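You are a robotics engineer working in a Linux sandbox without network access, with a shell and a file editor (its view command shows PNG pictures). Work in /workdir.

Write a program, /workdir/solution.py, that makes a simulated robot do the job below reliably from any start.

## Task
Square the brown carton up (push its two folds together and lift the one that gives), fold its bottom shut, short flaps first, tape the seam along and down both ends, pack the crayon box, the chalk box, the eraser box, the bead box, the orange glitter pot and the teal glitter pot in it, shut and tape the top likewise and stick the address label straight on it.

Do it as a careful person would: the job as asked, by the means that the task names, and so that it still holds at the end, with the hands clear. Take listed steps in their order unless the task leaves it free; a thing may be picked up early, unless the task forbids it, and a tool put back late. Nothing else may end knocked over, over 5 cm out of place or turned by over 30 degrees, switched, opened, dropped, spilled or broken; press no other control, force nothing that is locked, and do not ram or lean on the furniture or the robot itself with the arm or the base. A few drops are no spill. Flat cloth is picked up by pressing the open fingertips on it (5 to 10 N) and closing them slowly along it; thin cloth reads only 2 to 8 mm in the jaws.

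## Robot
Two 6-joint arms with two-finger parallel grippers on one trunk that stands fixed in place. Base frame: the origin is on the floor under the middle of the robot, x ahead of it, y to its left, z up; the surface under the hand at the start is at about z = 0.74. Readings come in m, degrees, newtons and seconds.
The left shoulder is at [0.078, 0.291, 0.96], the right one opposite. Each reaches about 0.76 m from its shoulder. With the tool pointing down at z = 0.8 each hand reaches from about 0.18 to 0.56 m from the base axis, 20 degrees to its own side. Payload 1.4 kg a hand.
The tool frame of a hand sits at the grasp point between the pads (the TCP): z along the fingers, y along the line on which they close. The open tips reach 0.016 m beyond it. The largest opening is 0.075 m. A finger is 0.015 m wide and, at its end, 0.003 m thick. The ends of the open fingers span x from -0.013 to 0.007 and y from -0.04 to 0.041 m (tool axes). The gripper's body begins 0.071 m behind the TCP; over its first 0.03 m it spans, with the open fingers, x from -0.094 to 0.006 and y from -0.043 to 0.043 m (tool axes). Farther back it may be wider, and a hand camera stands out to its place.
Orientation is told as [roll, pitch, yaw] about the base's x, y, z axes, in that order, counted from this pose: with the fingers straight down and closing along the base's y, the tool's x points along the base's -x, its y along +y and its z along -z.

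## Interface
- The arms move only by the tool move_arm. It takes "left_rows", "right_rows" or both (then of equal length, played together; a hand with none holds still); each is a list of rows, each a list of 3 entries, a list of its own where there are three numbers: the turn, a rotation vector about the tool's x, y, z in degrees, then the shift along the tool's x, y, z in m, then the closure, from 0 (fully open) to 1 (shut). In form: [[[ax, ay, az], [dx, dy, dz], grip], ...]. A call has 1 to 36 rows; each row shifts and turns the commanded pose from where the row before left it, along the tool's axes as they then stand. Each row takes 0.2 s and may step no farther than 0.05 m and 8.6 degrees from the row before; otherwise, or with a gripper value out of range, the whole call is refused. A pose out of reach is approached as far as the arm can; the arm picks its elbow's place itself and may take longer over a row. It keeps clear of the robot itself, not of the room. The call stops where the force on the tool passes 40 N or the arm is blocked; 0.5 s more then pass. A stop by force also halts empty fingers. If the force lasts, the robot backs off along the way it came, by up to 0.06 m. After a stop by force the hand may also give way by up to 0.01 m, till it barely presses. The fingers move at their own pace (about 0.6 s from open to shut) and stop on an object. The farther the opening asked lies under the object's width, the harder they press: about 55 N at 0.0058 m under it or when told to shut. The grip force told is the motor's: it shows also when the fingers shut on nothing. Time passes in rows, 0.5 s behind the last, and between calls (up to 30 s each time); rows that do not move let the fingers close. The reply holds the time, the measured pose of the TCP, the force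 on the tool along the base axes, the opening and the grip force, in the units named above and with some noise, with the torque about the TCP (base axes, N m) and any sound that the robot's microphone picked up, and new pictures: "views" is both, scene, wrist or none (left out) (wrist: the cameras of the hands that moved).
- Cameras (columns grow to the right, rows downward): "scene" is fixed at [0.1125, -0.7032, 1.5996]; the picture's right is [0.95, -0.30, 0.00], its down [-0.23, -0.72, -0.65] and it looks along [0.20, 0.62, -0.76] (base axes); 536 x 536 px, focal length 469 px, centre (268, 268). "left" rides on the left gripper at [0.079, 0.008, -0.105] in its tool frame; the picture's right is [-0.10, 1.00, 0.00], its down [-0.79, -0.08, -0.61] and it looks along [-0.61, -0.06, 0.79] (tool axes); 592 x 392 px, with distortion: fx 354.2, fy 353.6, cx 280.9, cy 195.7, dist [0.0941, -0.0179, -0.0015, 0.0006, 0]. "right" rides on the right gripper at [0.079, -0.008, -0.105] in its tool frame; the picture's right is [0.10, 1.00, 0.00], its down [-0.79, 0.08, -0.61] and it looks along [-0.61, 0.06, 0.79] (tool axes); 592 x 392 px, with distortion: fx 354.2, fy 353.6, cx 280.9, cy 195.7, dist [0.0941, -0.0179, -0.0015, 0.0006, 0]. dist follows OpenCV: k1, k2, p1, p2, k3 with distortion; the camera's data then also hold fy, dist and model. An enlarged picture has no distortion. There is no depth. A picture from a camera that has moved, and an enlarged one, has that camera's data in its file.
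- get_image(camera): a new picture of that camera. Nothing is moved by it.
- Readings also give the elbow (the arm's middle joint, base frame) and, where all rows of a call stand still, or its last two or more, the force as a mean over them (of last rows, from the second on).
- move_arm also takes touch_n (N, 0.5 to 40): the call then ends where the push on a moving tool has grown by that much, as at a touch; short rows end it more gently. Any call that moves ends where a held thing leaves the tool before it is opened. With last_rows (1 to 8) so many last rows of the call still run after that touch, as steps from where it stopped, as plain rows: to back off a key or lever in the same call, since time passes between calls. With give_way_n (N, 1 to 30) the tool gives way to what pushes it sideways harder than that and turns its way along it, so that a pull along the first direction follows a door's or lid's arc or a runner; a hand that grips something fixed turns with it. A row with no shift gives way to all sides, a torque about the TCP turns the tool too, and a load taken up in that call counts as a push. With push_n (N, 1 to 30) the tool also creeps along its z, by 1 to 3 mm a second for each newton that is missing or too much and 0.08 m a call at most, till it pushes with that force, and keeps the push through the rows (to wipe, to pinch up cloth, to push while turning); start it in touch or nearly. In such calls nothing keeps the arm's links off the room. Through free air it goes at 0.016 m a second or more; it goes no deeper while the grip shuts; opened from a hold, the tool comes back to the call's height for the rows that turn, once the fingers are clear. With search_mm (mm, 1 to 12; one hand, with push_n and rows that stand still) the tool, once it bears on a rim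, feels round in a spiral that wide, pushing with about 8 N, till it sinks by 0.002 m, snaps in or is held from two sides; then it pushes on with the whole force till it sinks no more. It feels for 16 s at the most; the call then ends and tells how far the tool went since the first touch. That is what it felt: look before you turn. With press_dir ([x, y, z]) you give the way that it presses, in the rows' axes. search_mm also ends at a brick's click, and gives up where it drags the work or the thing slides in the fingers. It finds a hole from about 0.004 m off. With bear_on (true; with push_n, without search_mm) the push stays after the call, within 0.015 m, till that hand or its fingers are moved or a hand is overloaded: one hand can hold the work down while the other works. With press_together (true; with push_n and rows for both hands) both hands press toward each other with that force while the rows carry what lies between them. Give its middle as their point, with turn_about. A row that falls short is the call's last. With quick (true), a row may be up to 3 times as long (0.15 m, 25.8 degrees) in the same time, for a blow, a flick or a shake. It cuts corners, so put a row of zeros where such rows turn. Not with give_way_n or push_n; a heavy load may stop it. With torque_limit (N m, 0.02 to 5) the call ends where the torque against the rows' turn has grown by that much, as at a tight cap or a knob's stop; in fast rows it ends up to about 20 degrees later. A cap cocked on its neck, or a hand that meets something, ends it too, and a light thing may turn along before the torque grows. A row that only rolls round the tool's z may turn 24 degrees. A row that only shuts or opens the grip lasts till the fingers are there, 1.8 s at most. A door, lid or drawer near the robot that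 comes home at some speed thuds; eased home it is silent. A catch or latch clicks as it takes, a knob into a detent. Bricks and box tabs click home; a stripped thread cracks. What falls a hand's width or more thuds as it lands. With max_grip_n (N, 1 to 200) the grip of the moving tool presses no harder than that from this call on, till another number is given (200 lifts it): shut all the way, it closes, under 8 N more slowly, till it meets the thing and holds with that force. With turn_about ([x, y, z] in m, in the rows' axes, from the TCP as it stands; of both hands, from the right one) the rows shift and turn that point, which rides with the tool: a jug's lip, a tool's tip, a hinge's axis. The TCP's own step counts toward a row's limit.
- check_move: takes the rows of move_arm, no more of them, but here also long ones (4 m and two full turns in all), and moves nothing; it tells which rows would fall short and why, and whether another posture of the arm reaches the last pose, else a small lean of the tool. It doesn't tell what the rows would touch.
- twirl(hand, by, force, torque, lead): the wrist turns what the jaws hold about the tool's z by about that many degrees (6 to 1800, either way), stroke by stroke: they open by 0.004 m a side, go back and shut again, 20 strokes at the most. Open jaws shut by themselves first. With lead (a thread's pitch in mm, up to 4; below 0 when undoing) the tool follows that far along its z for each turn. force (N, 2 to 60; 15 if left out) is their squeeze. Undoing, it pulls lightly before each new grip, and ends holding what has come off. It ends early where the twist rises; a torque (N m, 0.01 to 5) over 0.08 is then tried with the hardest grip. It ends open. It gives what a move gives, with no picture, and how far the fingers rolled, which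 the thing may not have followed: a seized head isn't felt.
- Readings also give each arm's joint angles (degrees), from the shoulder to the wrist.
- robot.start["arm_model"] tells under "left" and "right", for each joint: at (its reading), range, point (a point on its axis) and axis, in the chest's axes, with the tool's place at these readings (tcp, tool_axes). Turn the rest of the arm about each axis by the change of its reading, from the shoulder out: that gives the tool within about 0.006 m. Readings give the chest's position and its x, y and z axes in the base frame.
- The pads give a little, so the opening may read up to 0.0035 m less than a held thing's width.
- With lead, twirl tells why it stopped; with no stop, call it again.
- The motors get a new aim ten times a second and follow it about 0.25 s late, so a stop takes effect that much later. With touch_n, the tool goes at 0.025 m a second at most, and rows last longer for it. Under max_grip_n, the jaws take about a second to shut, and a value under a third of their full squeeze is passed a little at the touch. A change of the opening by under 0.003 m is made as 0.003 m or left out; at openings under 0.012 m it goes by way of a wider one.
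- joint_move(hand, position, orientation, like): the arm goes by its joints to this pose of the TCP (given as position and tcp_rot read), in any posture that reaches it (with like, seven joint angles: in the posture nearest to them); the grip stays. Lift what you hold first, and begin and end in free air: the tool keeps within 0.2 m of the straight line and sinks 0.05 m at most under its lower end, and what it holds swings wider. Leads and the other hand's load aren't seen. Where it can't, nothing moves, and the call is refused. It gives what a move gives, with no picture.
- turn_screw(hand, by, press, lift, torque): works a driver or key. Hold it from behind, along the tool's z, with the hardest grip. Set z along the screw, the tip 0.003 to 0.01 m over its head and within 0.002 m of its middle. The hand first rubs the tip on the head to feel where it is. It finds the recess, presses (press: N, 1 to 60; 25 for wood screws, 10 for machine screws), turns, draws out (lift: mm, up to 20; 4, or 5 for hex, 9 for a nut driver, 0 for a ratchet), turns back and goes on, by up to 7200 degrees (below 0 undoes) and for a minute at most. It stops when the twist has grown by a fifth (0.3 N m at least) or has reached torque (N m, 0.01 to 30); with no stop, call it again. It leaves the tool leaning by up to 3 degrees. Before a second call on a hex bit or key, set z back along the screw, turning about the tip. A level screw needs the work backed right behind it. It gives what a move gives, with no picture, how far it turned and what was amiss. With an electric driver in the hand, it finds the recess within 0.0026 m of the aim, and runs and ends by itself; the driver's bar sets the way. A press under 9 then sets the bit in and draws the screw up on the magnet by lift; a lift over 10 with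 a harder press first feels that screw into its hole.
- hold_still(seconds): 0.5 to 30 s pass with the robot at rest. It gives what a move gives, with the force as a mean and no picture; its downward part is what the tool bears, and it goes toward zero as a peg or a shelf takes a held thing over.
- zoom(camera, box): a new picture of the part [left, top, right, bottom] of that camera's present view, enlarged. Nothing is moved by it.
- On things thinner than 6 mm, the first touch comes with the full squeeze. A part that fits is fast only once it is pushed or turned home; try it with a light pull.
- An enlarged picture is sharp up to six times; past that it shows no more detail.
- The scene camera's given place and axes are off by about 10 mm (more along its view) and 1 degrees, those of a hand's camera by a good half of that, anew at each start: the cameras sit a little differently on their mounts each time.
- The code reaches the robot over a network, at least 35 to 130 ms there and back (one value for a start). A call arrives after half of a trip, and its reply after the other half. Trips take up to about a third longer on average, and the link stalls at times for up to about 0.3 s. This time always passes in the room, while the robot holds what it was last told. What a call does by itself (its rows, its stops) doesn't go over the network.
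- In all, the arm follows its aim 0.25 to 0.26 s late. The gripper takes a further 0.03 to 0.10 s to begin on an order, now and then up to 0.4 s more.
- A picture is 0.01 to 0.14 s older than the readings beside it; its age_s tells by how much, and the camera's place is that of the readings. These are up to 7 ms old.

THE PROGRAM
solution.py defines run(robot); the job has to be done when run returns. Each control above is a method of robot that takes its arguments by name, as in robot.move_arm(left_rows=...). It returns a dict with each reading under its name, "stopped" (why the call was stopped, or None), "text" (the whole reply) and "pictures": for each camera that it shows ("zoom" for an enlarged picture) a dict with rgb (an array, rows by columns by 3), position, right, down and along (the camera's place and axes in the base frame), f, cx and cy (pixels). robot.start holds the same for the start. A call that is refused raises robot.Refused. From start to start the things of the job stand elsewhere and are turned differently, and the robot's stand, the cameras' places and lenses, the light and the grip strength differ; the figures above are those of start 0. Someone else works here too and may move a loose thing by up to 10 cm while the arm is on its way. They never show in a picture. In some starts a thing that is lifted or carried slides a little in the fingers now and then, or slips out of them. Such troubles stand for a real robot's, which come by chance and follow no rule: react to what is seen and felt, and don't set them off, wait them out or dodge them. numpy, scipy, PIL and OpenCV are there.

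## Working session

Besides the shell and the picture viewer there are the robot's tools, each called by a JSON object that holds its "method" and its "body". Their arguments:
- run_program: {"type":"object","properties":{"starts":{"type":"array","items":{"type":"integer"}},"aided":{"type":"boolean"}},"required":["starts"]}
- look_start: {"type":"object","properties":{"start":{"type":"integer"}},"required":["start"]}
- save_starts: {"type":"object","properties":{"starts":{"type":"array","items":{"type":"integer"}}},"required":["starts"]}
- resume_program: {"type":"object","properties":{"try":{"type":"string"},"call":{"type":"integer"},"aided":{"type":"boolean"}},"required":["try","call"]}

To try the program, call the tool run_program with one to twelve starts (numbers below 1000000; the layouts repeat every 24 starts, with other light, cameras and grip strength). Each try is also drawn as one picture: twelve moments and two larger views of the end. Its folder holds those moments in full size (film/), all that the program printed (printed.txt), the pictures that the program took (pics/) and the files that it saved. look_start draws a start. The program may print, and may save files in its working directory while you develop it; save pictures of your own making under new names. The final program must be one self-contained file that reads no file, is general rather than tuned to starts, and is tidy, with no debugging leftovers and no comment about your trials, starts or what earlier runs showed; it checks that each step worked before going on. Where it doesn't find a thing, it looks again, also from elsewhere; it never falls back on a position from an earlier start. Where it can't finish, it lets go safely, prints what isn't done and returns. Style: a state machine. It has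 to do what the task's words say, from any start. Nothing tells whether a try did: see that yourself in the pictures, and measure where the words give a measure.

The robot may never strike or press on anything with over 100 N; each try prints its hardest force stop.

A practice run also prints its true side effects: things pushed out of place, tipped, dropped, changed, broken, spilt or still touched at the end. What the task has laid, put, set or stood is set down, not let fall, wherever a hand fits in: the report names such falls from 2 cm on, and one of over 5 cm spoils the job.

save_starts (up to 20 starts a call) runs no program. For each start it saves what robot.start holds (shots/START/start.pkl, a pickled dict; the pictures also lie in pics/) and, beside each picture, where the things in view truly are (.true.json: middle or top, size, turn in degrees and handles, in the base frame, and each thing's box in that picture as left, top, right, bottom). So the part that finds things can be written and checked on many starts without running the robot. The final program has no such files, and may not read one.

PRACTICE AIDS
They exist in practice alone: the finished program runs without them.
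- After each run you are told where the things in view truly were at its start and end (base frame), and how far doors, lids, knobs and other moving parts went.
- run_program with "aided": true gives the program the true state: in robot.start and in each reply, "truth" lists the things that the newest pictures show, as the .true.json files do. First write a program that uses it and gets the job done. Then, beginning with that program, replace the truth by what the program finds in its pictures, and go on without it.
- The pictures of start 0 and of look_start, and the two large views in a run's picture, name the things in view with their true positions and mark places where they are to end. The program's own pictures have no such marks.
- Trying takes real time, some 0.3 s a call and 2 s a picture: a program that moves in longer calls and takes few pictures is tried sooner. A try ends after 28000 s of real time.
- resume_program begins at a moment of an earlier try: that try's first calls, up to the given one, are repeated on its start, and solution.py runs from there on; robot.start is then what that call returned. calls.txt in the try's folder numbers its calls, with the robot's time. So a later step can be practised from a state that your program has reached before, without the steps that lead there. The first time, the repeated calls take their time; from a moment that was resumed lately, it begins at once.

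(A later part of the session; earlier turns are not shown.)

{"method": "run_program", "body": {"starts": [265,266,267,268,271,272,273,274,275,278,281,282], "aided": true}}

```text
start 265: the program ran to its end; ended at 1817 s after 1001 calls; force stops 0; side effects: none; picture: runs/158_start265/film.png
truly, at the start (base frame, m): brown carton middle [0.44, 0.002, 0.742], turned -26.0 degrees; crayon box middle [0.404, 0.368, 0.75], turned -170.0 degrees; brown carton inside top [0.423, -0.033, 0.818], turned -26.0 degrees; chalk box middle [0.745, 0.254, 0.752], turned -130.0 degrees; eraser box middle [0.515, 0.347, 0.754], turned -71.0 degrees; bead box middle [0.466, 0.203, 0.755], turned 23.0 degrees; orange glitter pot middle [0.365, 0.236, 0.761], turned -97.0 degrees; teal glitter pot middle [0.307, 0.358, 0.761], turned 37.0 degrees; address label middle [0.484, -0.483, 0.815], turned -86.0 degrees; brown carton left bottom flap middle [0.378, -0.056, 0.748], turned to 0.0 degrees (shut 90.0, open 0.0); brown carton front bottom flap middle [0.403, -0.073, 0.742], turned to 0.0 degrees (shut 90.0, open 0.0); brown carton left wall middle [0.413, 0.016, 0.748], turned to 2.0 degrees (shut 90.0, open 0.0); brown carton left top flap middle [0.448, 0.087, 0.748], turned to 0.0 degrees (shut 90.0, open 0.0); brown carton back bottom flap middle [0.538, -0.139, 0.751], turned to 0.0 degrees (shut 90.0, open 0.0); brown carton front top flap middle [0.477, 0.078, 0.742], turned to 0.0 degrees (shut 90.0, open 0.0); red tape gun middle [0.483, -0.25, 0.769], turned -2.0 degrees
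truly, at the end (base frame, m): brown carton middle [0.441, -0.11, 0.787], turned 149.0 degrees; address label middle [0.467, -0.065, 0.835], turned 60.0 degrees; label feeder middle [0.51, -0.481, 0.777], turned -86.0 degrees
truly, parts that move: brown carton left bottom flap turns from 90 (shut) to 0 (open) degrees: 0 at the start, 0 to 106.4 on the way, 89.7 at the end; brown carton front bottom flap turns from 90 (shut) to 0 (open) degrees: 0 at the start, -1.5 to 90.3 on the way, 90 at the end; brown carton left wall turns from 90 (shut) to 0 (open) degrees: 2 at the start, 2 to 128.1 on the way, 87.5 at the end; brown carton left top flap turns from 90 (shut) to 0 (open) degrees: 0 at the start, -3.8 to 110.1 on the way, 89.8 at the end; brown carton back bottom flap turns from 90 (shut) to 0 (open) degrees: 0 at the start, -6.1 to 90.3 on the way, 90 at the end; brown carton front top flap turns from 90 (shut) to 0 (open) degrees: 0 at the start, 0 to 90.3 on the way, 90.1 at the end; brown carton back top flap turns from 90 (shut) to 0 (open) degrees: 0 at the start, -0.2 to 90.3 on the way, 90.1 at the end; brown carton back wall turns from 90 (shut) to 0 (open) degrees: 178 at the start, 51.9 to 178 on the way, 92.5 at the end
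state None todo 0

start 266: the program ran to its end; ended at 1820 s after 975 calls; force stops 0; side effects: none; picture: runs/158_start266/film.png
truly, at the start (base frame, m): brown carton middle [0.333, 0.212, 0.742], turned -61.0 degrees; crayon box middle [0.295, 0.417, 0.75], turned -59.0 degrees; brown carton inside top [0.299, 0.193, 0.818], turned -61.0 degrees; chalk box middle [0.506, 0.414, 0.752], turned 155.0 degrees; eraser box middle [0.546, 0.533, 0.754], turned 162.0 degrees; bead box middle [0.392, 0.407, 0.755], turned -84.0 degrees; orange glitter pot middle [0.451, 0.524, 0.761], turned 104.0 degrees; teal glitter pot middle [0.529, 0.222, 0.761], turned -93.0 degrees; address label middle [0.281, -0.347, 0.815], turned -81.0 degrees; brown carton back bottom flap middle [0.332, 0.04, 0.751], turned to 0.0 degrees (shut 90.0, open 0.0); brown carton front bottom flap middle [0.26, 0.172, 0.742], turned to 0.0 degrees (shut 90.0, open 0.0); brown carton back wall middle [0.405, 0.08, 0.751], turned to 178.0 degrees (shut 90.0, open 0.0); brown carton left bottom flap middle [0.249, 0.2, 0.748], turned to 0.0 degrees (shut 90.0, open 0.0); brown carton left wall middle [0.319, 0.238, 0.748], turned to 2.0 degrees (shut 90.0, open 0.0); brown carton back top flap middle [0.479, 0.121, 0.751], turned to 0.0 degrees (shut 90.0, open 0.0); brown carton front top flap middle [0.407, 0.252, 0.742], turned to 0.0 degrees (shut 90.0, open 0.0)
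truly, at the end (base frame, m): brown carton middle [0.475, -0.063, 0.787], turned 156.0 degrees; address label middle [0.486, -0.016, 0.835], turned -112.0 degrees; label feeder middle [0.306, -0.343, 0.777], turned -81.0 degrees
truly, parts that move: brown carton back bottom flap turns from 90 (shut) to 0 (open) degrees: 0 at the start, -5.6 to 90.3 on the way, 90 at the end; brown carton front bottom flap turns from 90 (shut) to 0 (open) degrees: 0 at the start, -1.1 to 90.3 on the way, 90 at the end; brown carton back wall turns from 90 (shut) to 0 (open) degrees: 178 at the start, 51.9 to 178 on the way, 92.2 at the end; brown carton left bottom flap turns from 90 (shut) to 0 (open) degrees: 0 at the start, -0.4 to 111.5 on the way, 89.7 at the end; brown carton left wall turns from 90 (shut) to 0 (open) degrees: 2 at the start, 2 to 128.1 on the way, 87.8 at the end; brown carton back top flap turns from 90 (shut) to 0 (open) degrees: 0 at the start, -0.2 to 90.3 on the way, 90.2 at the end; brown carton front top flap turns from 90 (shut) to 0 (open) degrees: 0 at the start, -0.1 to 90.3 on the way, 90.2 at the end; brown carton left top flap turns from 90 (shut) to 0 (open) degrees: 0 at the start, -3 to 110.7 on the way, 89.9 at the end
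state None todo 0

start 267: the program ran to its end; ended at 1768 s after 992 calls; force stops 0; side effects: none; picture: runs/158_start267/film.png
truly, at the start (base frame, m): brown carton middle [0.416, 0.185, 0.742], turned -70.0 degrees; crayon box middle [0.687, 0.099, 0.75], turned -153.0 degrees; brown carton inside top [0.379, 0.172, 0.818], turned -70.0 degrees; chalk box middle [0.492, 0.379, 0.752], turned 105.0 degrees; eraser box middle [0.6, 0.267, 0.754], turned -89.0 degrees; bead box middle [0.58, 0.488, 0.755], turned -28.0 degrees; orange glitter pot middle [0.698, 0.299, 0.761], turned 99.0 degrees; teal glitter pot middle [0.648, 0.37, 0.761], turned 71.0 degrees; address label middle [0.546, -0.38, 0.815], turned -65.0 degrees; brown carton back bottom flap middle [0.389, 0.016, 0.751], turned to 0.0 degrees (shut 90.0, open 0.0); brown carton right bottom flap middle [0.403, -0.011, 0.744], turned to -0.0 degrees (shut 90.0, open 0.0); brown carton front bottom flap middle [0.337, 0.156, 0.742], turned to 0.0 degrees (shut 90.0, open 0.0); brown carton left wall middle [0.406, 0.214, 0.748], turned to 2.0 degrees (shut 90.0, open 0.0); brown carton left bottom flap middle [0.331, 0.186, 0.748], turned to 0.0 degrees (shut 90.0, open 0.0); brown carton back wall middle [0.468, 0.045, 0.751], turned to 178.0 degrees (shut 90.0, open 0.0); brown carton left top flap middle [0.481, 0.241, 0.748], turned to 0.0 degrees (shut 90.0, open 0.0)
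truly, at the end (base frame, m): brown carton middle [0.48, -0.028, 0.787], turned 155.0 degrees; brown carton inside top [0.512, 0.041, 0.748], turned 155.0 degrees; address label middle [0.499, 0.012, 0.835], turned 65.0 degrees
truly, parts that move: brown carton back bottom flap turns from 90 (shut) to 0 (open) degrees: 0 at the start, -6 to 90.3 on the way, 90 at the end; brown carton right bottom flap turns from 90 (shut) to 0 (open) degrees: -0 at the start, -1.5 to 121.1 on the way, 89.7 at the end; brown carton front bottom flap turns from 90 (shut) to 0 (open) degrees: 0 at the start, -0.6 to 90.3 on the way, 90 at the end; brown carton left wall turns from 90 (shut) to 0 (open) degrees: 2 at the start, 2 to 128.8 on the way, 87.7 at the end; brown carton left bottom flap turns from 90 (shut) to 0 (open) degrees: 0 at the start, -0.3 to 110.6 on the way, 89.7 at the end; brown carton back wall turns from 90 (shut) to 0 (open) degrees: 178 at the start, 51.2 to 178 on the way, 92.3 at the end; brown carton left top flap turns from 90 (shut) to 0 (open) degrees: 0 at the start, -5.1 to 110.5 on the way, 89.7 at the end; brown carton back top flap turns from 90 (shut) to 0 (open) degrees: 0 at the start, -0.2 to 90.3 on the way, 90 at the end
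state None todo 0

start 268: the program ran to its end; ended at 1940 s after 1067 calls; force stops 0; side effects: none; picture: runs/158_start268/film.png
truly, at the start (base frame, m): brown carton middle [0.461, 0.031, 0.742], turned -108.0 degrees; crayon box middle [0.526, 0.485, 0.75], turned -61.0 degrees; brown carton inside top [0.423, 0.043, 0.818], turned -108.0 degrees; chalk box middle [0.666, 0.34, 0.752], turned -46.0 degrees; eraser box middle [0.505, 0.237, 0.754], turned -136.0 degrees; bead box middle [0.605, 0.2, 0.755], turned 74.0 degrees; orange glitter pot middle [0.409, 0.222, 0.761], turned -4.0 degrees; teal glitter pot middle [0.52, 0.334, 0.761], turned 72.0 degrees; address label middle [0.372, -0.466, 0.815], turned -71.0 degrees; brown carton back bottom flap middle [0.335, -0.086, 0.751], turned to 0.0 degrees (shut 90.0, open 0.0); brown carton back wall middle [0.415, -0.112, 0.751], turned to 178.0 degrees (shut 90.0, open 0.0); brown carton front bottom flap middle [0.381, 0.057, 0.742], turned to 0.0 degrees (shut 90.0, open 0.0); brown carton left bottom flap middle [0.394, 0.084, 0.748], turned to 0.0 degrees (shut 90.0, open 0.0); brown carton back top flap middle [0.495, -0.138, 0.751], turned to 0.0 degrees (shut 90.0, open 0.0); brown carton left wall middle [0.47, 0.059, 0.748], turned to 2.0 degrees (shut 90.0, open 0.0); brown carton front top flap middle [0.541, 0.005, 0.742], turned to 0.0 degrees (shut 90.0, open 0.0)
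truly, at the end (base frame, m): brown carton middle [0.419, -0.113, 0.787], turned 144.0 degrees; address label middle [0.444, -0.07, 0.835], turned -127.0 degrees; label feeder middle [0.396, -0.457, 0.777], turned -71.0 degrees
truly, parts that move: brown carton back bottom flap turns from 90 (shut) to 0 (open) degrees: 0 at the start, -6.9 to 90.3 on the way, 90 at the end; brown carton back wall turns from 90 (shut) to 0 (open) degrees: 178 at the start, 50.6 to 178 on the way, 92.3 at the end; brown carton front bottom flap turns from 90 (shut) to 0 (open) degrees: 0 at the start, -1.1 to 90.3 on the way, 90 at the end; brown carton left bottom flap turns from 90 (shut) to 0 (open) degrees: 0 at the start, -0.1 to 106.3 on the way, 89.7 at the end; brown carton back top flap turns from 90 (shut) to 0 (open) degrees: 0 at the start, -0.1 to 90.3 on the way, 90.1 at the end; brown carton left wall turns from 90 (shut) to 0 (open) degrees: 2 at the start, 2 to 129.4 on the way, 87.7 at the end; brown carton front top flap turns from 90 (shut) to 0 (open) degrees: 0 at the start, 0 to 90.3 on the way, 90.1 at the end; brown carton left top flap turns from 90 (shut) to 0 (open) degrees: 0 at the start, -3.2 to 103.2 on the way, 89.8 at the end
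state None todo 0

start 271: the program ran to its end; ended at 653 s after 396 calls; force stops 0; side effects: none; picture: runs/158_start271/film.png
truly, at the start (base frame, m): brown carton middle [0.514, 0.111, 0.742], turned -87.0 degrees; crayon box middle [0.58, 0.316, 0.75], turned 96.0 degrees; brown carton inside top [0.475, 0.109, 0.819], turned -87.0 degrees; chalk box middle [0.539, 0.462, 0.752], turned -57.0 degrees; eraser box middle [0.657, 0.217, 0.754], turned -85.0 degrees; bead box middle [0.454, 0.309, 0.755], turned 95.0 degrees; orange glitter pot middle [0.365, 0.376, 0.761], turned -142.0 degrees; teal glitter pot middle [0.731, 0.396, 0.761], turned 64.0 degrees; brown carton back bottom flap middle [0.439, -0.043, 0.751], turned to 0.0 degrees (shut 90.0, open 0.0); brown carton left bottom flap middle [0.433, 0.137, 0.748], turned to 0.0 degrees (shut 90.0, open 0.0); brown carton right bottom flap middle [0.445, -0.073, 0.744], turned to -0.0 degrees (shut 90.0, open 0.0); brown carton front bottom flap middle [0.431, 0.106, 0.742], turned to 0.0 degrees (shut 90.0, open 0.0); brown carton back wall middle [0.523, -0.039, 0.751], turned to 178.0 degrees (shut 90.0, open 0.0); brown carton left wall middle [0.513, 0.141, 0.748], turned to 2.0 degrees (shut 90.0, open 0.0); red tape gun middle [0.484, -0.213, 0.769], turned 9.0 degrees; brown carton left top flap middle [0.592, 0.146, 0.748], turned to 0.0 degrees (shut 90.0, open 0.0)
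truly, at the end (base frame, m): brown carton middle [0.514, 0.111, 0.742], turned -87.0 degrees; crayon box middle [0.58, 0.316, 0.75], turned 96.0 degrees; brown carton inside top [0.475, 0.109, 0.819], turned -87.0 degrees; chalk box middle [0.539, 0.462, 0.752], turned -57.0 degrees; eraser box middle [0.657, 0.217, 0.754], turned -85.0 degrees; bead box middle [0.454, 0.309, 0.755], turned 95.0 degrees; orange glitter pot middle [0.365, 0.376, 0.761], turned -142.0 degrees; teal glitter pot middle [0.731, 0.396, 0.761], turned 64.0 degrees; address label middle [0.458, -0.418, 0.815], turned -70.0 degrees; label feeder middle [0.482, -0.409, 0.777], turned -70.0 degrees
truly, parts that move: brown carton back bottom flap turns from 90 (shut) to 0 (open) degrees: 0 at the start, 0 to 0 on the way, 0 at the end; brown carton left bottom flap turns from 90 (shut) to 0 (open) degrees: 0 at the start, 0 to 0 on the way, 0 at the end; brown carton right bottom flap turns from 90 (shut) to 0 (open) degrees: -0 at the start, -0 to -0 on the way, -0 at the end; brown carton front bottom flap turns from 90 (shut) to 0 (open) degrees: 0 at the start, 0 to 0 on the way, 0 at the end; brown carton back wall turns from 90 (shut) to 0 (open) degrees: 178 at the start, 178 to 178 on the way, 178 at the end; brown carton left wall turns from 90 (shut) to 0 (open) degrees: 2 at the start, 2 to 2 on the way, 2 at the end; brown carton left top flap turns from 90 (shut) to 0 (open) degrees: 0 at the start, 0 to 0 on the way, 0 at the end; brown carton back top flap turns from 90 (shut) to 0 (open) degrees: 0 at the start, 0 to 0 on the way, 0 at the end
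loop ('calibrate', 10)
state calibrate todo 10

start 272: the program ran to its end; ended at 1601 s after 886 calls; force stops 0; side effects: none; picture: runs/158_start272/film.png
truly, at the start (base frame, m): brown carton middle [0.513, 0.125, 0.742], turned -102.0 degrees; crayon box middle [0.407, 0.329, 0.75], turned -93.0 degrees; brown carton inside top [0.475, 0.133, 0.818], turned -102.0 degrees; chalk box middle [0.358, 0.453, 0.752], turned 54.0 degrees; eraser box middle [0.524, 0.337, 0.754], turned -59.0 degrees; bead box middle [0.617, 0.458, 0.755], turned -94.0 degrees; orange glitter pot middle [0.727, 0.28, 0.761], turned 168.0 degrees; teal glitter pot middle [0.449, 0.427, 0.761], turned -35.0 degrees; address label middle [0.516, -0.416, 0.815], turned -100.0 degrees; brown carton back bottom flap middle [0.4, -0.005, 0.751], turned to 0.0 degrees (shut 90.0, open 0.0); brown carton right bottom flap middle [0.398, -0.035, 0.744], turned to -0.0 degrees (shut 90.0, open 0.0); brown carton back wall middle [0.482, -0.022, 0.751], turned to 178.0 degrees (shut 90.0, open 0.0); brown carton front bottom flap middle [0.431, 0.142, 0.742], turned to 0.0 degrees (shut 90.0, open 0.0); brown carton left bottom flap middle [0.441, 0.171, 0.748], turned to 0.0 degrees (shut 90.0, open 0.0); brown carton back top flap middle [0.564, -0.04, 0.751], turned to 0.0 degrees (shut 90.0, open 0.0); brown carton left wall middle [0.52, 0.154, 0.748], turned to 2.0 degrees (shut 90.0, open 0.0)
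truly, at the end (base frame, m): brown carton middle [0.418, -0.108, 0.787], turned 140.0 degrees; address label middle [0.452, -0.074, 0.835], turned -131.0 degrees
truly, parts that move: brown carton back bottom flap turns from 90 (shut) to 0 (open) degrees: 0 at the start, -4.7 to 90.3 on the way, 90 at the end; brown carton right bottom flap turns from 90 (shut) to 0 (open) degrees: -0 at the start, -0.1 to 119.5 on the way, 89.7 at the end; brown carton back wall turns from 90 (shut) to 0 (open) degrees: 178 at the start, 51.9 to 178 on the way, 91.2 at the end; brown carton front bottom flap turns from 90 (shut) to 0 (open) degrees: 0 at the start, -0.6 to 90.3 on the way, 90 at the end; brown carton left bottom flap turns from 90 (shut) to 0 (open) degrees: 0 at the start, -0.1 to 103.4 on the way, 89.7 at the end; brown carton back top flap turns from 90 (shut) to 0 (open) degrees: 0 at the start, -0.3 to 90.3 on the way, 90.3 at the end; brown carton left wall turns from 90 (shut) to 0 (open) degrees: 2 at the start, 2 to 128.1 on the way, 88.8 at the end; brown carton left top flap turns from 90 (shut) to 0 (open) degrees: 0 at the start, -4.1 to 98.7 on the way, 89.9 at the end
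state None todo 0

start 273: the program ran to its end; ended at 2101 s after 1160 calls; force stops 1, the hardest at 40 N; side effects: none; picture: runs/158_start273/film.png
truly, at the start (base frame, m): brown carton middle [0.471, 0.166, 0.742], turned -114.0 degrees; crayon box middle [0.312, 0.285, 0.75], turned -48.0 degrees; brown carton inside top [0.435, 0.182, 0.818], turned -114.0 degrees; chalk box middle [0.359, 0.392, 0.752], turned 163.0 degrees; eraser box middle [0.479, 0.35, 0.754], turned -1.0 degrees; bead box middle [0.451, 0.453, 0.755], turned 99.0 degrees; orange glitter pot middle [0.652, 0.13, 0.761], turned -167.0 degrees; teal glitter pot middle [0.654, 0.313, 0.761], turned -139.0 degrees; address label middle [0.345, -0.392, 0.815], turned -108.0 degrees; brown carton right bottom flap middle [0.326, 0.033, 0.744], turned to -0.0 degrees (shut 90.0, open 0.0); brown carton back bottom flap middle [0.335, 0.062, 0.751], turned to 0.0 degrees (shut 90.0, open 0.0); brown carton left bottom flap middle [0.41, 0.226, 0.748], turned to 0.0 degrees (shut 90.0, open 0.0); brown carton right wall middle [0.399, 0.001, 0.744], turned to 2.0 degrees (shut 90.0, open 0.0); brown carton back wall middle [0.411, 0.029, 0.751], turned to 178.0 degrees (shut 90.0, open 0.0); brown carton front bottom flap middle [0.395, 0.2, 0.742], turned to 0.0 degrees (shut 90.0, open 0.0); brown carton left wall middle [0.483, 0.194, 0.748], turned to 2.0 degrees (shut 90.0, open 0.0)
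truly, at the end (base frame, m): brown carton middle [0.44, -0.06, 0.787], turned 144.0 degrees; address label middle [0.463, -0.021, 0.835], turned 54.0 degrees; label feeder middle [0.37, -0.4, 0.777], turned -108.0 degrees
truly, parts that move: brown carton right bottom flap turns from 90 (shut) to 0 (open) degrees: -0 at the start, -1.9 to 116.2 on the way, 89.7 at the end; brown carton back bottom flap turns from 90 (shut) to 0 (open) degrees: 0 at the start, -9.1 to 90.3 on the way, 90 at the end; brown carton left bottom flap turns from 90 (shut) to 0 (open) degrees: 0 at the start, 0 to 102.9 on the way, 89.7 at the end; brown carton right wall turns from 90 (shut) to 0 (open) degrees: 2 at the start, 2 to 128.1 on the way, 89.1 at the end; brown carton back wall turns from 90 (shut) to 0 (open) degrees: 178 at the start, 51.9 to 178 on the way, 90.9 at the end; brown carton front bottom flap turns from 90 (shut) to 0 (open) degrees: 0 at the start, -0.9 to 90.3 on the way, 90 at the end; brown carton left wall turns from 90 (shut) to 0 (open) degrees: 2 at the start, 2 to 128.1 on the way, 89.1 at the end; brown carton back top flap turns from 90 (shut) to 0 (open) degrees: 0 at the start, -0.2 to 90.3 on the way, 90.1 at the end
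tape: the left arm cannot reach
pack: the bead box is not held
return_gun: stopped in row 4 (left hand): the force on the tool passed its limit at 40 N (the readings are from 
state None todo 0

start 274: the program ran to its end; ended at 1764 s after 965 calls; force stops 0; side effects: none; picture: runs/158_start274/film.png
truly, at the start (base frame, m): brown carton middle [0.479, -0.036, 0.742], turned -124.0 degrees; crayon box middle [0.583, 0.32, 0.75], turned 55.0 degrees; brown carton inside top [0.446, -0.015, 0.818], turned -124.0 degrees; chalk box middle [0.424, 0.419, 0.752], turned -169.0 degrees; eraser box middle [0.308, 0.052, 0.754], turned 178.0 degrees; bead box middle [0.37, 0.155, 0.755], turned 73.0 degrees; orange glitter pot middle [0.582, 0.17, 0.761], turned 123.0 degrees; teal glitter pot middle [0.346, 0.318, 0.761], turned 37.0 degrees; address label middle [0.411, -0.507, 0.815], turned -78.0 degrees; brown carton back bottom flap middle [0.326, -0.115, 0.751], turned to 0.0 degrees (shut 90.0, open 0.0); brown carton back wall middle [0.396, -0.161, 0.751], turned to 178.0 degrees (shut 90.0, open 0.0); brown carton front bottom flap middle [0.409, 0.01, 0.742], turned to 0.0 degrees (shut 90.0, open 0.0); brown carton left bottom flap middle [0.429, 0.033, 0.748], turned to 0.0 degrees (shut 90.0, open 0.0); brown carton back top flap middle [0.466, -0.208, 0.751], turned to 0.0 degrees (shut 90.0, open 0.0); brown carton left wall middle [0.495, -0.011, 0.748], turned to 2.0 degrees (shut 90.0, open 0.0); brown carton front top flap middle [0.549, -0.083, 0.742], turned to 0.0 degrees (shut 90.0, open 0.0)
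truly, at the end (base frame, m): brown carton middle [0.485, -0.118, 0.787], turned 179.0 degrees; address label middle [0.482, -0.072, 0.835], turned -91.0 degrees; label feeder middle [0.436, -0.501, 0.777], turned -78.0 degrees
truly, parts that move: brown carton back bottom flap turns from 90 (shut) to 0 (open) degrees: 0 at the start, -7.1 to 90.3 on the way, 90 at the end; brown carton back wall turns from 90 (shut) to 0 (open) degrees: 178 at the start, 49.7 to 178 on the way, 91.7 at the end; brown carton front bottom flap turns from 90 (shut) to 0 (open) degrees: 0 at the start, -1.1 to 90.3 on the way, 90 at the end; brown carton left bottom flap turns from 90 (shut) to 0 (open) degrees: 0 at the start, -0.8 to 103.6 on the way, 89.7 at the end; brown carton back top flap turns from 90 (shut) to 0 (open) degrees: 0 at the start, -0.6 to 90.3 on the way, 90.1 at the end; brown carton left wall turns from 90 (shut) to 0 (open) degrees: 2 at the start, 2 to 130.3 on the way, 88.3 at the end; brown carton front top flap turns from 90 (shut) to 0 (open) degrees: 0 at the start, -0.9 to 90.3 on the way, 90.1 at the end; brown carton left top flap turns from 90 (shut) to 0 (open) degrees: 0 at the start, -4 to 110.5 on the way, 89.8 at the end
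state None todo 0

start 275: the program ran to its end; ended at 1851 s after 1037 calls; force stops 0; side effects: none; picture: runs/158_start275/film.png
truly, at the start (base frame, m): brown carton middle [0.503, 0.026, 0.742], turned -91.0 degrees; crayon box middle [0.52, 0.219, 0.75], turned -169.0 degrees; brown carton inside top [0.463, 0.026, 0.818], turned -91.0 degrees; chalk box middle [0.577, 0.345, 0.752], turned 80.0 degrees; eraser box middle [0.742, 0.299, 0.754], turned -5.0 degrees; bead box middle [0.739, 0.138, 0.755], turned -77.0 degrees; orange glitter pot middle [0.4, 0.392, 0.761], turned 123.0 degrees; teal glitter pot middle [0.654, 0.186, 0.761], turned 140.0 degrees; address label middle [0.608, -0.517, 0.815], turned -61.0 degrees; brown carton back bottom flap middle [0.416, -0.123, 0.751], turned to 0.0 degrees (shut 90.0, open 0.0); brown carton front bottom flap middle [0.419, 0.027, 0.742], turned to 0.0 degrees (shut 90.0, open 0.0); brown carton left bottom flap middle [0.423, 0.057, 0.748], turned to 0.0 degrees (shut 90.0, open 0.0); brown carton back wall middle [0.5, -0.124, 0.751], turned to 178.0 degrees (shut 90.0, open 0.0); brown carton left wall middle [0.503, 0.056, 0.748], turned to 2.0 degrees (shut 90.0, open 0.0); brown carton back top flap middle [0.584, -0.126, 0.751], turned to 0.0 degrees (shut 90.0, open 0.0); brown carton front top flap middle [0.586, 0.024, 0.742], turned to 0.0 degrees (shut 90.0, open 0.0)
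truly, at the end (base frame, m): brown carton middle [0.428, -0.112, 0.787], turned 143.0 degrees; address label middle [0.45, -0.073, 0.835], turned 54.0 degrees
truly, parts that move: brown carton back bottom flap turns from 90 (shut) to 0 (open) degrees: 0 at the start, -10.3 to 90.3 on the way, 90 at the end; brown carton front bottom flap turns from 90 (shut) to 0 (open) degrees: 0 at the start, -1.5 to 90.3 on the way, 90 at the end; brown carton left bottom flap turns from 90 (shut) to 0 (open) degrees: 0 at the start, -0.2 to 104.7 on the way, 89.7 at the end; brown carton back wall turns from 90 (shut) to 0 (open) degrees: 178 at the start, 50.5 to 178 on the way, 91.4 at the end; brown carton left wall turns from 90 (shut) to 0 (open) degrees: 2 at the start, 2 to 129.5 on the way, 88.6 at the end; brown carton back top flap turns from 90 (shut) to 0 (open) degrees: 0 at the start, -0.4 to 90.3 on the way, 90.2 at the end; brown carton front top flap turns from 90 (shut) to 0 (open) degrees: 0 at the start, 0 to 90.3 on the way, 90.1 at the end; brown carton left top flap turns from 90 (shut) to 0 (open) degrees: 0 at the start, -3.7 to 96.1 on the way, 89.9 at the end
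tape: the left arm cannot reach
state None todo 0

start 278: the program ran to its end; ended at 1610 s after 907 calls; force stops 0; side effects: none; picture: runs/158_start278/film.png
truly, at the start (base frame, m): brown carton middle [0.458, 0.111, 0.742], turned -97.0 degrees; crayon box middle [0.397, 0.357, 0.75], turned -139.0 degrees; brown carton inside top [0.419, 0.116, 0.818], turned -97.0 degrees; chalk box middle [0.515, 0.395, 0.752], turned -133.0 degrees; eraser box middle [0.652, 0.281, 0.754], turned -88.0 degrees; bead box middle [0.668, 0.488, 0.755], turned 157.0 degrees; orange glitter pot middle [0.612, 0.379, 0.761], turned -89.0 degrees; teal glitter pot middle [0.458, 0.507, 0.761], turned 27.0 degrees; address label middle [0.58, -0.406, 0.815], turned -89.0 degrees; brown carton back bottom flap middle [0.357, -0.027, 0.751], turned to 0.0 degrees (shut 90.0, open 0.0); brown carton front bottom flap middle [0.375, 0.122, 0.742], turned to 0.0 degrees (shut 90.0, open 0.0); brown carton left bottom flap middle [0.383, 0.151, 0.748], turned to 0.0 degrees (shut 90.0, open 0.0); brown carton back wall middle [0.44, -0.037, 0.751], turned to 178.0 degrees (shut 90.0, open 0.0); brown carton left wall middle [0.462, 0.141, 0.748], turned to 2.0 degrees (shut 90.0, open 0.0); brown carton back top flap middle [0.523, -0.048, 0.751], turned to 0.0 degrees (shut 90.0, open 0.0); brown carton front top flap middle [0.542, 0.101, 0.742], turned to 0.0 degrees (shut 90.0, open 0.0)
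truly, at the end (base frame, m): brown carton middle [0.42, -0.11, 0.787], turned 138.0 degrees; address label middle [0.453, -0.073, 0.835], turned 49.0 degrees
truly, parts that move: brown carton back bottom flap turns from 90 (shut) to 0 (open) degrees: 0 at the start, -5.2 to 90.3 on the way, 90 at the end; brown carton front bottom flap turns from 90 (shut) to 0 (open) degrees: 0 at the start, -1.4 to 90.3 on the way, 90 at the end; brown carton left bottom flap turns from 90 (shut) to 0 (open) degrees: 0 at the start, 0 to 104.6 on the way, 89.7 at the end; brown carton back wall turns from 90 (shut) to 0 (open) degrees: 178 at the start, 51 to 178 on the way, 92.3 at the end; brown carton left wall turns from 90 (shut) to 0 (open) degrees: 2 at the start, 2 to 129 on the way, 87.7 at the end; brown carton back top flap turns from 90 (shut) to 0 (open) degrees: 0 at the start, -0.4 to 90.3 on the way, 90.3 at the end; brown carton front top flap turns from 90 (shut) to 0 (open) degrees: 0 at the start, 0 to 90.3 on the way, 90.2 at the end; brown carton left top flap turns from 90 (shut) to 0 (open) degrees: 0 at the start, -3.6 to 108.7 on the way, 89.9 at the end
pack: the crayon box is not held
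state None todo 0

start 281: the program ran to its end; ended at 1913 s after 1004 calls; force stops 0; side effects: none; picture: runs/158_start281/film.png
truly, at the start (base frame, m): brown carton middle [0.477, 0.149, 0.742], turned -80.0 degrees; crayon box middle [0.633, 0.484, 0.75], turned -71.0 degrees; brown carton inside top [0.438, 0.142, 0.818], turned -80.0 degrees; chalk box middle [0.479, 0.43, 0.752], turned 157.0 degrees; eraser box middle [0.731, 0.28, 0.754], turned -61.0 degrees; bead box middle [0.498, 0.554, 0.755], turned 47.0 degrees; orange glitter pot middle [0.759, 0.502, 0.761], turned -142.0 degrees; teal glitter pot middle [0.58, 0.362, 0.761], turned -72.0 degrees; address label middle [0.518, -0.378, 0.815], turned -65.0 degrees; brown carton back bottom flap middle [0.422, -0.014, 0.751], turned to 0.0 degrees (shut 90.0, open 0.0); brown carton right bottom flap middle [0.431, -0.043, 0.744], turned to -0.0 degrees (shut 90.0, open 0.0); brown carton front bottom flap middle [0.395, 0.134, 0.742], turned to 0.0 degrees (shut 90.0, open 0.0); brown carton left bottom flap middle [0.393, 0.164, 0.748], turned to 0.0 degrees (shut 90.0, open 0.0); brown carton back wall middle [0.504, 0.001, 0.751], turned to 178.0 degrees (shut 90.0, open 0.0); brown carton left wall middle [0.472, 0.178, 0.748], turned to 2.0 degrees (shut 90.0, open 0.0); brown carton back top flap middle [0.587, 0.016, 0.751], turned to 0.0 degrees (shut 90.0, open 0.0)
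truly, at the end (base frame, m): brown carton middle [0.421, -0.09, 0.787], turned 141.0 degrees; address label middle [0.451, -0.05, 0.835], turned 54.0 degrees
truly, parts that move: brown carton back bottom flap turns from 90 (shut) to 0 (open) degrees: 0 at the start, -5.7 to 90.3 on the way, 90 at the end; brown carton right bottom flap turns from 90 (shut) to 0 (open) degrees: -0 at the start, -1 to 113.8 on the way, 89.7 at the end; brown carton front bottom flap turns from 90 (shut) to 0 (open) degrees: 0 at the start, -1.2 to 90.3 on the way, 90 at the end; brown carton left bottom flap turns from 90 (shut) to 0 (open) degrees: 0 at the start, 0 to 104.8 on the way, 89.7 at the end; brown carton back wall turns from 90 (shut) to 0 (open) degrees: 178 at the start, 49.8 to 178 on the way, 91.4 at the end; brown carton left wall turns from 90 (shut) to 0 (open) degrees: 2 at the start, 2 to 130.2 on the way, 88.6 at the end; brown carton back top flap turns from 90 (shut) to 0 (open) degrees: 0 at the start, -0.2 to 90.3 on the way, 90.2 at the end; brown carton left top flap turns from 90 (shut) to 0 (open) degrees: 0 at the start, -3.4 to 110.5 on the way, 89.9 at the end
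return_gun: the tape gun does not lie where it was put
state None todo 0

start 282: the program ran to its end; ended at 1809 s after 972 calls; force stops 0; side effects: none; picture: runs/158_start282/film.png
truly, at the start (base frame, m): brown carton middle [0.464, 0.15, 0.742], turned -8.0 degrees; crayon box middle [0.468, 0.338, 0.75], turned -11.0 degrees; brown carton inside top [0.458, 0.111, 0.818], turned -8.0 degrees; chalk box middle [0.468, 0.459, 0.752], turned -4.0 degrees; eraser box middle [0.6, 0.408, 0.754], turned 75.0 degrees; bead box middle [0.555, 0.532, 0.755], turned -163.0 degrees; orange glitter pot middle [0.695, 0.482, 0.761], turned -119.0 degrees; teal glitter pot middle [0.341, 0.496, 0.761], turned -155.0 degrees; address label middle [0.447, -0.364, 0.815], turned -122.0 degrees; brown carton left bottom flap middle [0.423, 0.075, 0.748], turned to 0.0 degrees (shut 90.0, open 0.0); brown carton front bottom flap middle [0.452, 0.067, 0.742], turned to 0.0 degrees (shut 90.0, open 0.0); brown carton left wall middle [0.434, 0.154, 0.748], turned to 2.0 degrees (shut 90.0, open 0.0); brown carton left top flap middle [0.445, 0.234, 0.748], turned to 0.0 degrees (shut 90.0, open 0.0); brown carton front top flap middle [0.476, 0.233, 0.742], turned to 0.0 degrees (shut 90.0, open 0.0); brown carton back bottom flap middle [0.601, 0.046, 0.751], turned to 0.0 degrees (shut 90.0, open 0.0); brown carton back wall middle [0.612, 0.129, 0.751], turned to 178.0 degrees (shut 90.0, open 0.0)
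truly, at the end (base frame, m): brown carton middle [0.478, -0.059, 0.787], turned 178.0 degrees; address label middle [0.477, -0.017, 0.835], turned -90.0 degrees; label feeder middle [0.47, -0.377, 0.777], turned -122.0 degrees
truly, parts that move: brown carton left bottom flap turns from 90 (shut) to 0 (open) degrees: 0 at the start, -0.1 to 104.9 on the way, 89.7 at the end; brown carton front bottom flap turns from 90 (shut) to 0 (open) degrees: 0 at the start, -0.6 to 90.3 on the way, 90 at the end; brown carton left wall turns from 90 (shut) to 0 (open) degrees: 2 at the start, 2 to 129.2 on the way, 87.4 at the end; brown carton left top flap turns from 90 (shut) to 0 (open) degrees: 0 at the start, -4.5 to 111.1 on the way, 89.8 at the end; brown carton front top flap turns from 90 (shut) to 0 (open) degrees: 0 at the start, 0 to 90.3 on the way, 90.1 at the end; brown carton back bottom flap turns from 90 (shut) to 0 (open) degrees: 0 at the start, -4.6 to 90.3 on the way, 90 at the end; brown carton back wall turns from 90 (shut) to 0 (open) degrees: 178 at the start, 50.8 to 178 on the way, 92.6 at the end; brown carton back top flap turns from 90 (shut) to 0 (open) degrees: 0 at the start, -0.1 to 90.3 on the way, 90.1 at the end
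state None todo 0
```

```bash
cd /workdir; bash dev/s.sh 158 | grep -av "^--- " | cut -c1-220 | head -70; head -c 2500 runs/158_start271/log.txt; cd dev; python3 t210.py 158 2>&1 | cut -c1-160 | tail -30
```

```text
  tape seen [1. 1. 1.]
  tape seen [1. 1. 1.]
end #1001 t1817 wall 2547 []
  tape seen [1. 1. 1.]
  tape seen [1. 1. 1.]
end #975 t1820 wall 2584 []
  tape seen [1. 1. 1.]
  tape seen [1. 1. 1.]
end #992 t1768 wall 2568 []
  tape seen [1. 1. 1.]
  tape seen [0.   0.07 0.  ]
  tape seen [1. 1. 1.]
end #1067 t1940 wall 2802 []
end #396 t653 wall 566 ['square the carton up', 'fold the bottom shut and tape it', 'pack the crayon box', 'pack the chalk box', 'pack the eraser box', 'pack the bead box', 'pack the orange glitter po
  tape seen [1. 1. 1.]
  tape seen [1. 1. 1.]
end #886 t1601 wall 2324 []
TROUBLE tape the left arm cannot reach @tape:3193>hold_down:1995>put_finger:2254>approach:966>travel:940
  tape seen [0.42 0.   1.  ]
  tape seen [1. 1. 1.]
TROUBLE pack the bead box is not held @pack:3259>take:3082
  tape seen [1. 1. 1.]
TROUBLE return_gun stopped in row 4 (left hand): the force on the tool passed its limit at 40 N   @return_gun:3341>slide_carton:3235>slide:1358>move:723>play:674
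end #1160 t2101 wall 2917 []
  #318 t556 move_arm !! stopped in row 2 (left hand): the held thing left the tool; the commanded pose is now the measured one sto
  #729 t1320 move_arm !! stopped in row 4 (left hand): the held thing left the tool; the commanded pose is now the measured one st
  #1111 t2009 move_arm !! stopped in row 4 (left hand): the force on the tool passed its limit at 40 N (the readings are from afte
  tape seen [1. 1. 1.]
  tape seen [1. 1. 1.]
end #965 t1764 wall 2480 []
TROUBLE tape the left arm cannot reach @tape:3193>hold_down:1995>put_finger:2254>approach:966>travel:940
  tape seen [0.45 0.   1.  ]
  tape seen [1. 1. 1.]
  tape seen [1. 1. 1.]
end #1037 t1851 wall 2572 []
  tape seen [1. 1. 1.]
TROUBLE pack the crayon box is not held @pack:3259>take:3082
  tape seen [1. 1. 1.]
end #907 t1610 wall 2263 []
  #436 t810 move_arm !! stopped in row 4 (left hand): the held thing left the tool; the commanded pose is now the measured one sto
  tape seen [1. 1. 1.]
  tape seen [1. 1. 1.]
TROUBLE return_gun the tape gun does not lie where it was put @return_gun:3344>lay_gun:3053
end #1004 t1913 wall 2647 []
  tape seen [1. 1. 1.]
  tape seen [1. 1. 1.]
end #972 t1809 wall 2537 []
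== find_carton #0 t0 wall 0
   #27 flat (544,42) -89.2
   #31 card (676,195) 0 o0.70 c1.34 s0.79 
== calibrate #31 t58 wall 43
   #121 flat (544,42) -89.3
== calibrate #122 t209 wall 168
   #212 flat (544,42) -89.2
== calibrate #213 t356 wall 289
   #303 flat (544,42) -89.3
== calibrate #304 t502 wall 408
   #395 flat (544,43) -89.3
== calibrate #396 t653 wall 566
end #396 t653 wall 566 ['square the carton up', 'fold the bottom shut and tape it', 'pack the crayon box', 'pack the chalk box', 'pack the eraser box', 'pack the bead box', 'pack the orange glitter pot', 'pack the teal glitter pot', 'fold the top shut and tape it', 'stick the label on']
158_start265 near ????######.......... | far #############....... | near ?################### | far ####################
158_start266 near ##########.......... | far ########............ | near ##########...####### | far ####################
158_start267 near ???###########...... | far ##############...... | near ??################## | far ####################
158_start268 near ##########.......... | far ##########.......... | near .........####....... | far .................... | near #################### | far #####
158_start271 
158_start272 near ##############...... | far ##########.......... | near ?################### | far ####################
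158_start273 near .................... | far #########........... | near ##############...... | far #########........... | near #################### | far #####
158_start274 near ##############...... | far ##############...... | near #################### | far ####################
158_start275 near .................... | far #########........... | near ##############...... | far ##########.......... | near ##########...####### | far #####
158_start278 near ?#############...... | far ##########.......... | near ?################### | far ####################
158_start281 near ##########.......... | far ########............ | near #################### | far #########...########
158_start282 near ##########.......... | far ########............ | near ##########...####### | far ####################
```

```bash
cd /workdir && cat src/e_flat.py
```

```text
# ---------------------------------------------------------------- the flat carton and the calibration

# The flat carton's frame: x from the fold that stays to the fold that gives, y toward its top flaps.
LOW, HIGH = .007, .0123
FLAT_RIM = strokes([segment for s in (1, -1) for segment in (
    ((-.172, s * .1173, LOW), (-.04, s * .1173, HIGH), (0, s, 0), 10),
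    ((-.02, s * .1213, HIGH), (.172, s * .1213, HIGH), (0, s, 0), 12),
    ((-.1763, s * .052, LOW), (-.1763, s * .11, LOW), (-1, 0, 0), 5),
    ((.1763, s * .054, HIGH), (.1763, s * .114, HIGH), (1, 0, 0), 5),
    ((s * .1795, -.036, (LOW, HIGH)[s > 0]), (s * .1795, .036, (LOW, HIGH)[s > 0]), (s, 0, 0), 5))])
FLAT_SLITS = strokes([((x, s * .054, HIGH), (x, s * .11, HIGH), (out, 0, 0), 5)
                      for s in (1, -1) for x, out in ((-.0327, 1), (-.0276, -1))])


def board_on_table(inner, near_inner, near_outer, outer):
    drop = near_inner[..., 0] - near_outer[..., 0]
    return np.where(is_board(inner) & is_table(outer) & (drop > 5), drop, 0)


def board_at_slit(inner, near_inner, near_outer, outer):
    drop = near_inner[..., 0] - near_outer[..., 0]
    return np.where(is_board(inner) & (near_outer[..., 0] < .75 * inner[..., 0]) & (drop > 12), drop, 0)


def flat_edges(camera, flat, reach, slits=True):
    parts = []
    for (points, along, outward), judge in [(FLAT_RIM, board_on_table), (FLAT_SLITS, board_at_slit)][:1 + slits]:
        found, pixels, normals = find_edges(camera, flat @ points, along @ flat.R.T, outward @ flat.R.T,
                                            reach, judge)
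        parts.append((points[found], pixels[found], normals[found]))
    return Edges(*(np.vstack(column) for column in zip(*parts)))


def aligned_on_flat(camera, flat, first_reach=45):
    """The flat carton's edges in a picture whose camera may be off by several degrees."""
    def varied(x):
        return camera.placed(Pose(camera.pose.p + x[:3] * .01, from_rotvec(x[3:] * 4) @ camera.pose.R))

    x = np.zeros(6)
    for reach in (first_reach, first_reach / 2, 12, 6, 3, 3):
        edges = flat_edges(varied(x), flat, reach, slits=reach < 7)
        if len(edges.points) < 20:
            return None
        x = least_squares(lambda x: np.r_[edge_misfit(varied(x), edges, flat), x * reach / 12], x,
                          loss="soft_l1", f_scale=max(reach / 8, .4)).x
    return edges if np.median(np.abs(edge_misfit(varied(x), edges, flat))) < .7 else None


def spot_flat(camera):
    """Roughly where the flat carton lies in a picture, or None."""
    step = .005
    points = grid((.05, -.55), (.95, .65), step, TABLE + HIGH)
    pixels = camera.project(points)
    colours = camera.sample(pixels, camera.smooth(1.0))
    evidence = (is_board(colours).astype(np.float32) - is_table(colours)) * camera.shows(pixels)
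    offsets = grid((-.25, -.25), (.2501, .2501), step, 0)
    scores = []
    for yaw in range(0, 180, 3):
        beyond = (np.abs(offsets @ rot(Z, yaw))[..., :2] - vec(.178, .119)).max(-1)
        shape = np.where(beyond < 0, 1, np.where(beyond < .02, -.6, 0)).astype(np.float32)
        scores.append(cv2.filter2D(evidence, -1, shape / (beyond < 0).sum(), borderType=cv2.BORDER_CONSTANT))
    turn, row, column = np.unravel_index(np.argmax(scores), np.shape(scores))
    if np.max(scores) < .6:
        return None
    return level(*points[row, column, :2], TABLE, 3.0 * turn)


def facing_of_flat(camera, flat):
    """The flat carton's frame, turned round if its slits lie toward the other end; None if unseen."""
    counts = []
    both = [flat, flat @ level(0, 0, 0, 180)]
    for frame in both:
        edges = aligned_on_flat(camera, frame, 24)
        counts.append(0 if edges is None else int((np.abs(edges.points[:, 0] + .03) < .004).sum()))
    return both[int(np.argmax(counts))] if max(counts) >= min(counts) + 3 else None


def flat_from_edges(cameras, flat):
    """The flat carton's frame as calibrated cameras see it, or None if they don't agree on it."""
    x = np.zeros(3)

    def varied(x):
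        return flat @ level(x[0], x[1], 0, x[2] * 300)

    for reach in (25, 12, 5, 3):
        edges = [flat_edges(camera, varied(x), reach, slits=reach < 7) for camera in cameras]
        points = np.abs(np.vstack([e.points for e in edges]))
        if (points[:, 0] > .175).sum() < 6 or (points[:, 1] > .116).sum() < 12:
            return None
        fit = least_squares(lambda x: np.concatenate([edge_misfit(camera, e, varied(x))
                                                      for camera, e in zip(cameras, edges)] + [x * 20]),
                            x, loss="soft_l1", f_scale=max(reach / 8, .5))
        x = fit.x
    return varied(x) if np.median(np.abs(fit.fun)) < 1.5 else None


def calibration_poses(body, hand, flat, count):
    """Reachable poses, as unlike each other as may be, from which the camera sees the carton."""
    arm, random = body.arms[hand], body.random
    obstacles = body.outlines
    poses = []
    for _ in range(3000):
        R = (rot(Z, random.uniform(-150, 150)) @ rot(Y, random.uniform(-80, 30)) @ rot(X, random.uniform(-35, 35))
             @ DOWN @ rot(Z, random.uniform(-180, 180)))
        pose = body.viewpoint(hand, flat @ vec(0, 0, HIGH), random.uniform(.28, .44), R)
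        if (R @ arm.mount.R)[2, 2] < -.65 and arm.room(pose) > 10 and pose.p[0] > .24 and len(poses) < 150:
            if body.clearance(hand, arm.angles(pose), obstacles, body.other(hand).q)[0] > .04:
                poses.append(pose)
    q = np.array([arm.angles(pose) for pose in poses]) * vec(1.5, 1, 1, 1, 1, .6)
    chosen = [0]
    while len(chosen) < min(count, len(poses)):
        chosen.append(int(np.linalg.norm(q[:, None] - q[chosen], axis=-1).min(1).argmax()))
    order, at = [], arm.aim * vec(1.5, 1, 1, 1, 1, .6)
    while chosen:
        order.append(min(chosen, key=lambda k: norm(q[k] - at)))
        chosen.remove(order[-1])
        at = q[order[-1]]
    return [poses[k] for k in order]


def fingertips(cameras):
    """The pixels of both open fingertips, from what stays dark in all pictures of a hand's camera."""
    brightest = cv2.GaussianBlur(np.percentile([c.rgb.max(-1) for c in cameras], 80, axis=0), (0, 0), .6)
    fine = cv2.resize(brightest, None, fx=4, fy=4, interpolation=cv2.INTER_LINEAR) < 115
    labels, _ = ndimage.label(fine)
    rows, columns = np.nonzero(np.isin(labels, labels[-20][fine[-20]]))
    tips = []
    for side in (columns < 4 * cameras[0].c[0], columns > 4 * cameras[0].c[0]):
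        if not side.any():
            return None
        top = side & (rows < rows[side].min() + 12)
        tips.append((columns[top].mean(), rows[side].min()))
    return (np.array(tips) + .5) / 4 - .5


Sighting = namedtuple("Sighting", "q camera edges")


def calibrate(body, flat, sightings, scene):
    """Fit the errors of both arms and of the scene camera, and the carton's place, to all edges seen.

    Returns the carton's frame and the usual misfit in pixels."""
    def unpack(x):
        errors = {hand: USUAL_ERRORS + ERROR_SPREAD * x[22 * k:22 * k + 22] for k, hand in enumerate(HANDS)}
        return errors, BASE.turned(from_rotvec(x[47:50]), body.scene.pose.p).shifted(.01 * x[44:47]), \
            flat @ level(.05 * x[50], .05 * x[51], 0, 10 * x[52])

    tips = {hand: fingertips([s.camera for s in seen]) for hand, seen in sightings.items()}

    def misfits(x):
        errors, scene_error, frame = unpack(x)
        parts = [.5 * edge_misfit(s.camera.placed(scene_error @ s.camera.pose), s.edges, frame) for s in scene]
        for hand, seen in sightings.items():
            mount, e = body.arms[hand].mount, errors[hand]
            eye = Pose(mount.p + e[16:19], from_rotvec(e[19:22]) @ mount.R)
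            p, R, _ = true_chain(hand, np.array([s.q for s in seen]), e)
            parts += [edge_misfit(s.camera.placed(Pose(p[k], R[k]) @ eye), s.edges, frame) for k, s in enumerate(seen)]
            if tips[hand] is not None:
                corners = vec((.005, -.0389, .016), (.005, .0389, .016))
                parts.append(np.tile((seen[0].camera.placed(eye).project(corners) - tips[hand]).ravel(), 8))
        return parts

    x = np.zeros(53)
    for scale in (8.0, 1.0):
        x = least_squares(lambda x: np.concatenate([np.arcsinh(m / scale) * scale / 2.5 for m in misfits(x)] + [x]),
                          x, max_nfev=20).x
    errors, body.scene_error, frame = unpack(x)
    for hand in HANDS:
        body.arms[hand].errors = errors[hand]
    return frame, [float(np.median(np.abs(m))) for m in misfits(x)]
```

```bash
cd /workdir && ls runs/158_start271 | head -20; ls runs/158_start271/pics | head -70 | tr '\n' ' '; sed -n 1,40p runs/158_start271/calls.txt | cut -c1-100 | awk '{print $1,$2,$3,$4}' | tr '\n' ';'
```

```text
calls.txt
ck_0000_find_carton.pkl
ck_0031_calibrate.pkl
ck_0122_calibrate.pkl
ck_0213_calibrate.pkl
ck_0304_calibrate.pkl
ck_0396_calibrate.pkl
d0031_card0.pkl
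film
film.png
log.txt
pics
printed.txt
s0031_card0.jpg
solution.py
000_left.json 000_left.png 000_right.json 000_right.png 000_scene.json 000_scene.png 009_zoom.json 009_zoom.png 010_zoom.json 010_zoom.png 011_zoom.json 011_zoom.png 012_zoom.json 012_zoom.png 013_zoom.json 013_zoom.png 017_left.json 017_left.png 023_right.json 023_right.png 029_left.json 029_left.png 034_right.json 034_right.png 037_zoom.json 037_zoom.png 038_zoom.json 038_zoom.png 039_zoom.json 039_zoom.png 040_zoom.json 040_zoom.png 044_left.json 044_left.png 048_left.json 048_left.png 051_left.json 051_left.png 055_left.json 055_left.png 058_left.json 058_left.png 062_left.json 062_left.png 066_left.json 066_left.png 069_left.json 069_left.png 073_left.json 073_left.png 076_left.json 076_left.png 080_left.json 080_left.png 086_right.json 086_right.png 089_right.json 089_right.png 092_right.json 092_right.png 096_right.json 096_right.png 099_right.json 099_right.png 103_right.json 103_right.png 106_right.json 106_right.png 109_right.json 109_right.png 1 0.8 s move_arm;2 2.8 s move_arm;3 3.5 s joint_move;4 6.7 s move_arm;5 7.5 s joint_move;6 12.1 s move_arm;7 12.2 s zoom;8 12.2 s zoom;9 12.3 s zoom;10 12.5 s zoom;11 12.8 s zoom;12 18.2 s move_arm;13 19.2 s hold_still;14 19.3 s get_image;15 24.5 s move_arm;16 29.7 s move_arm;17 30.8 s hold_still;18 30.8 s get_image;19 36.1 s move_arm;20 40.5 s move_arm;21 41.5 s hold_still;22 41.6 s get_image;23 45.8 s move_arm;24 51.4 s move_arm;25 52.4 s hold_still;26 52.5 s get_image;27 57.9 s move_arm;28 58.2 s zoom;29 58.2 s zoom;30 58.3 s zoom;31 58.4 s zoom;32 64.2 s move_arm;33 65.3 s hold_still;34 65.3 s get_image;35 68.6 s move_arm;36 69.6 s hold_still;37 69.7 s get_image;38 72.9 s move_arm;39 74.0 s hold_still;40 74.0 s get_image;
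```

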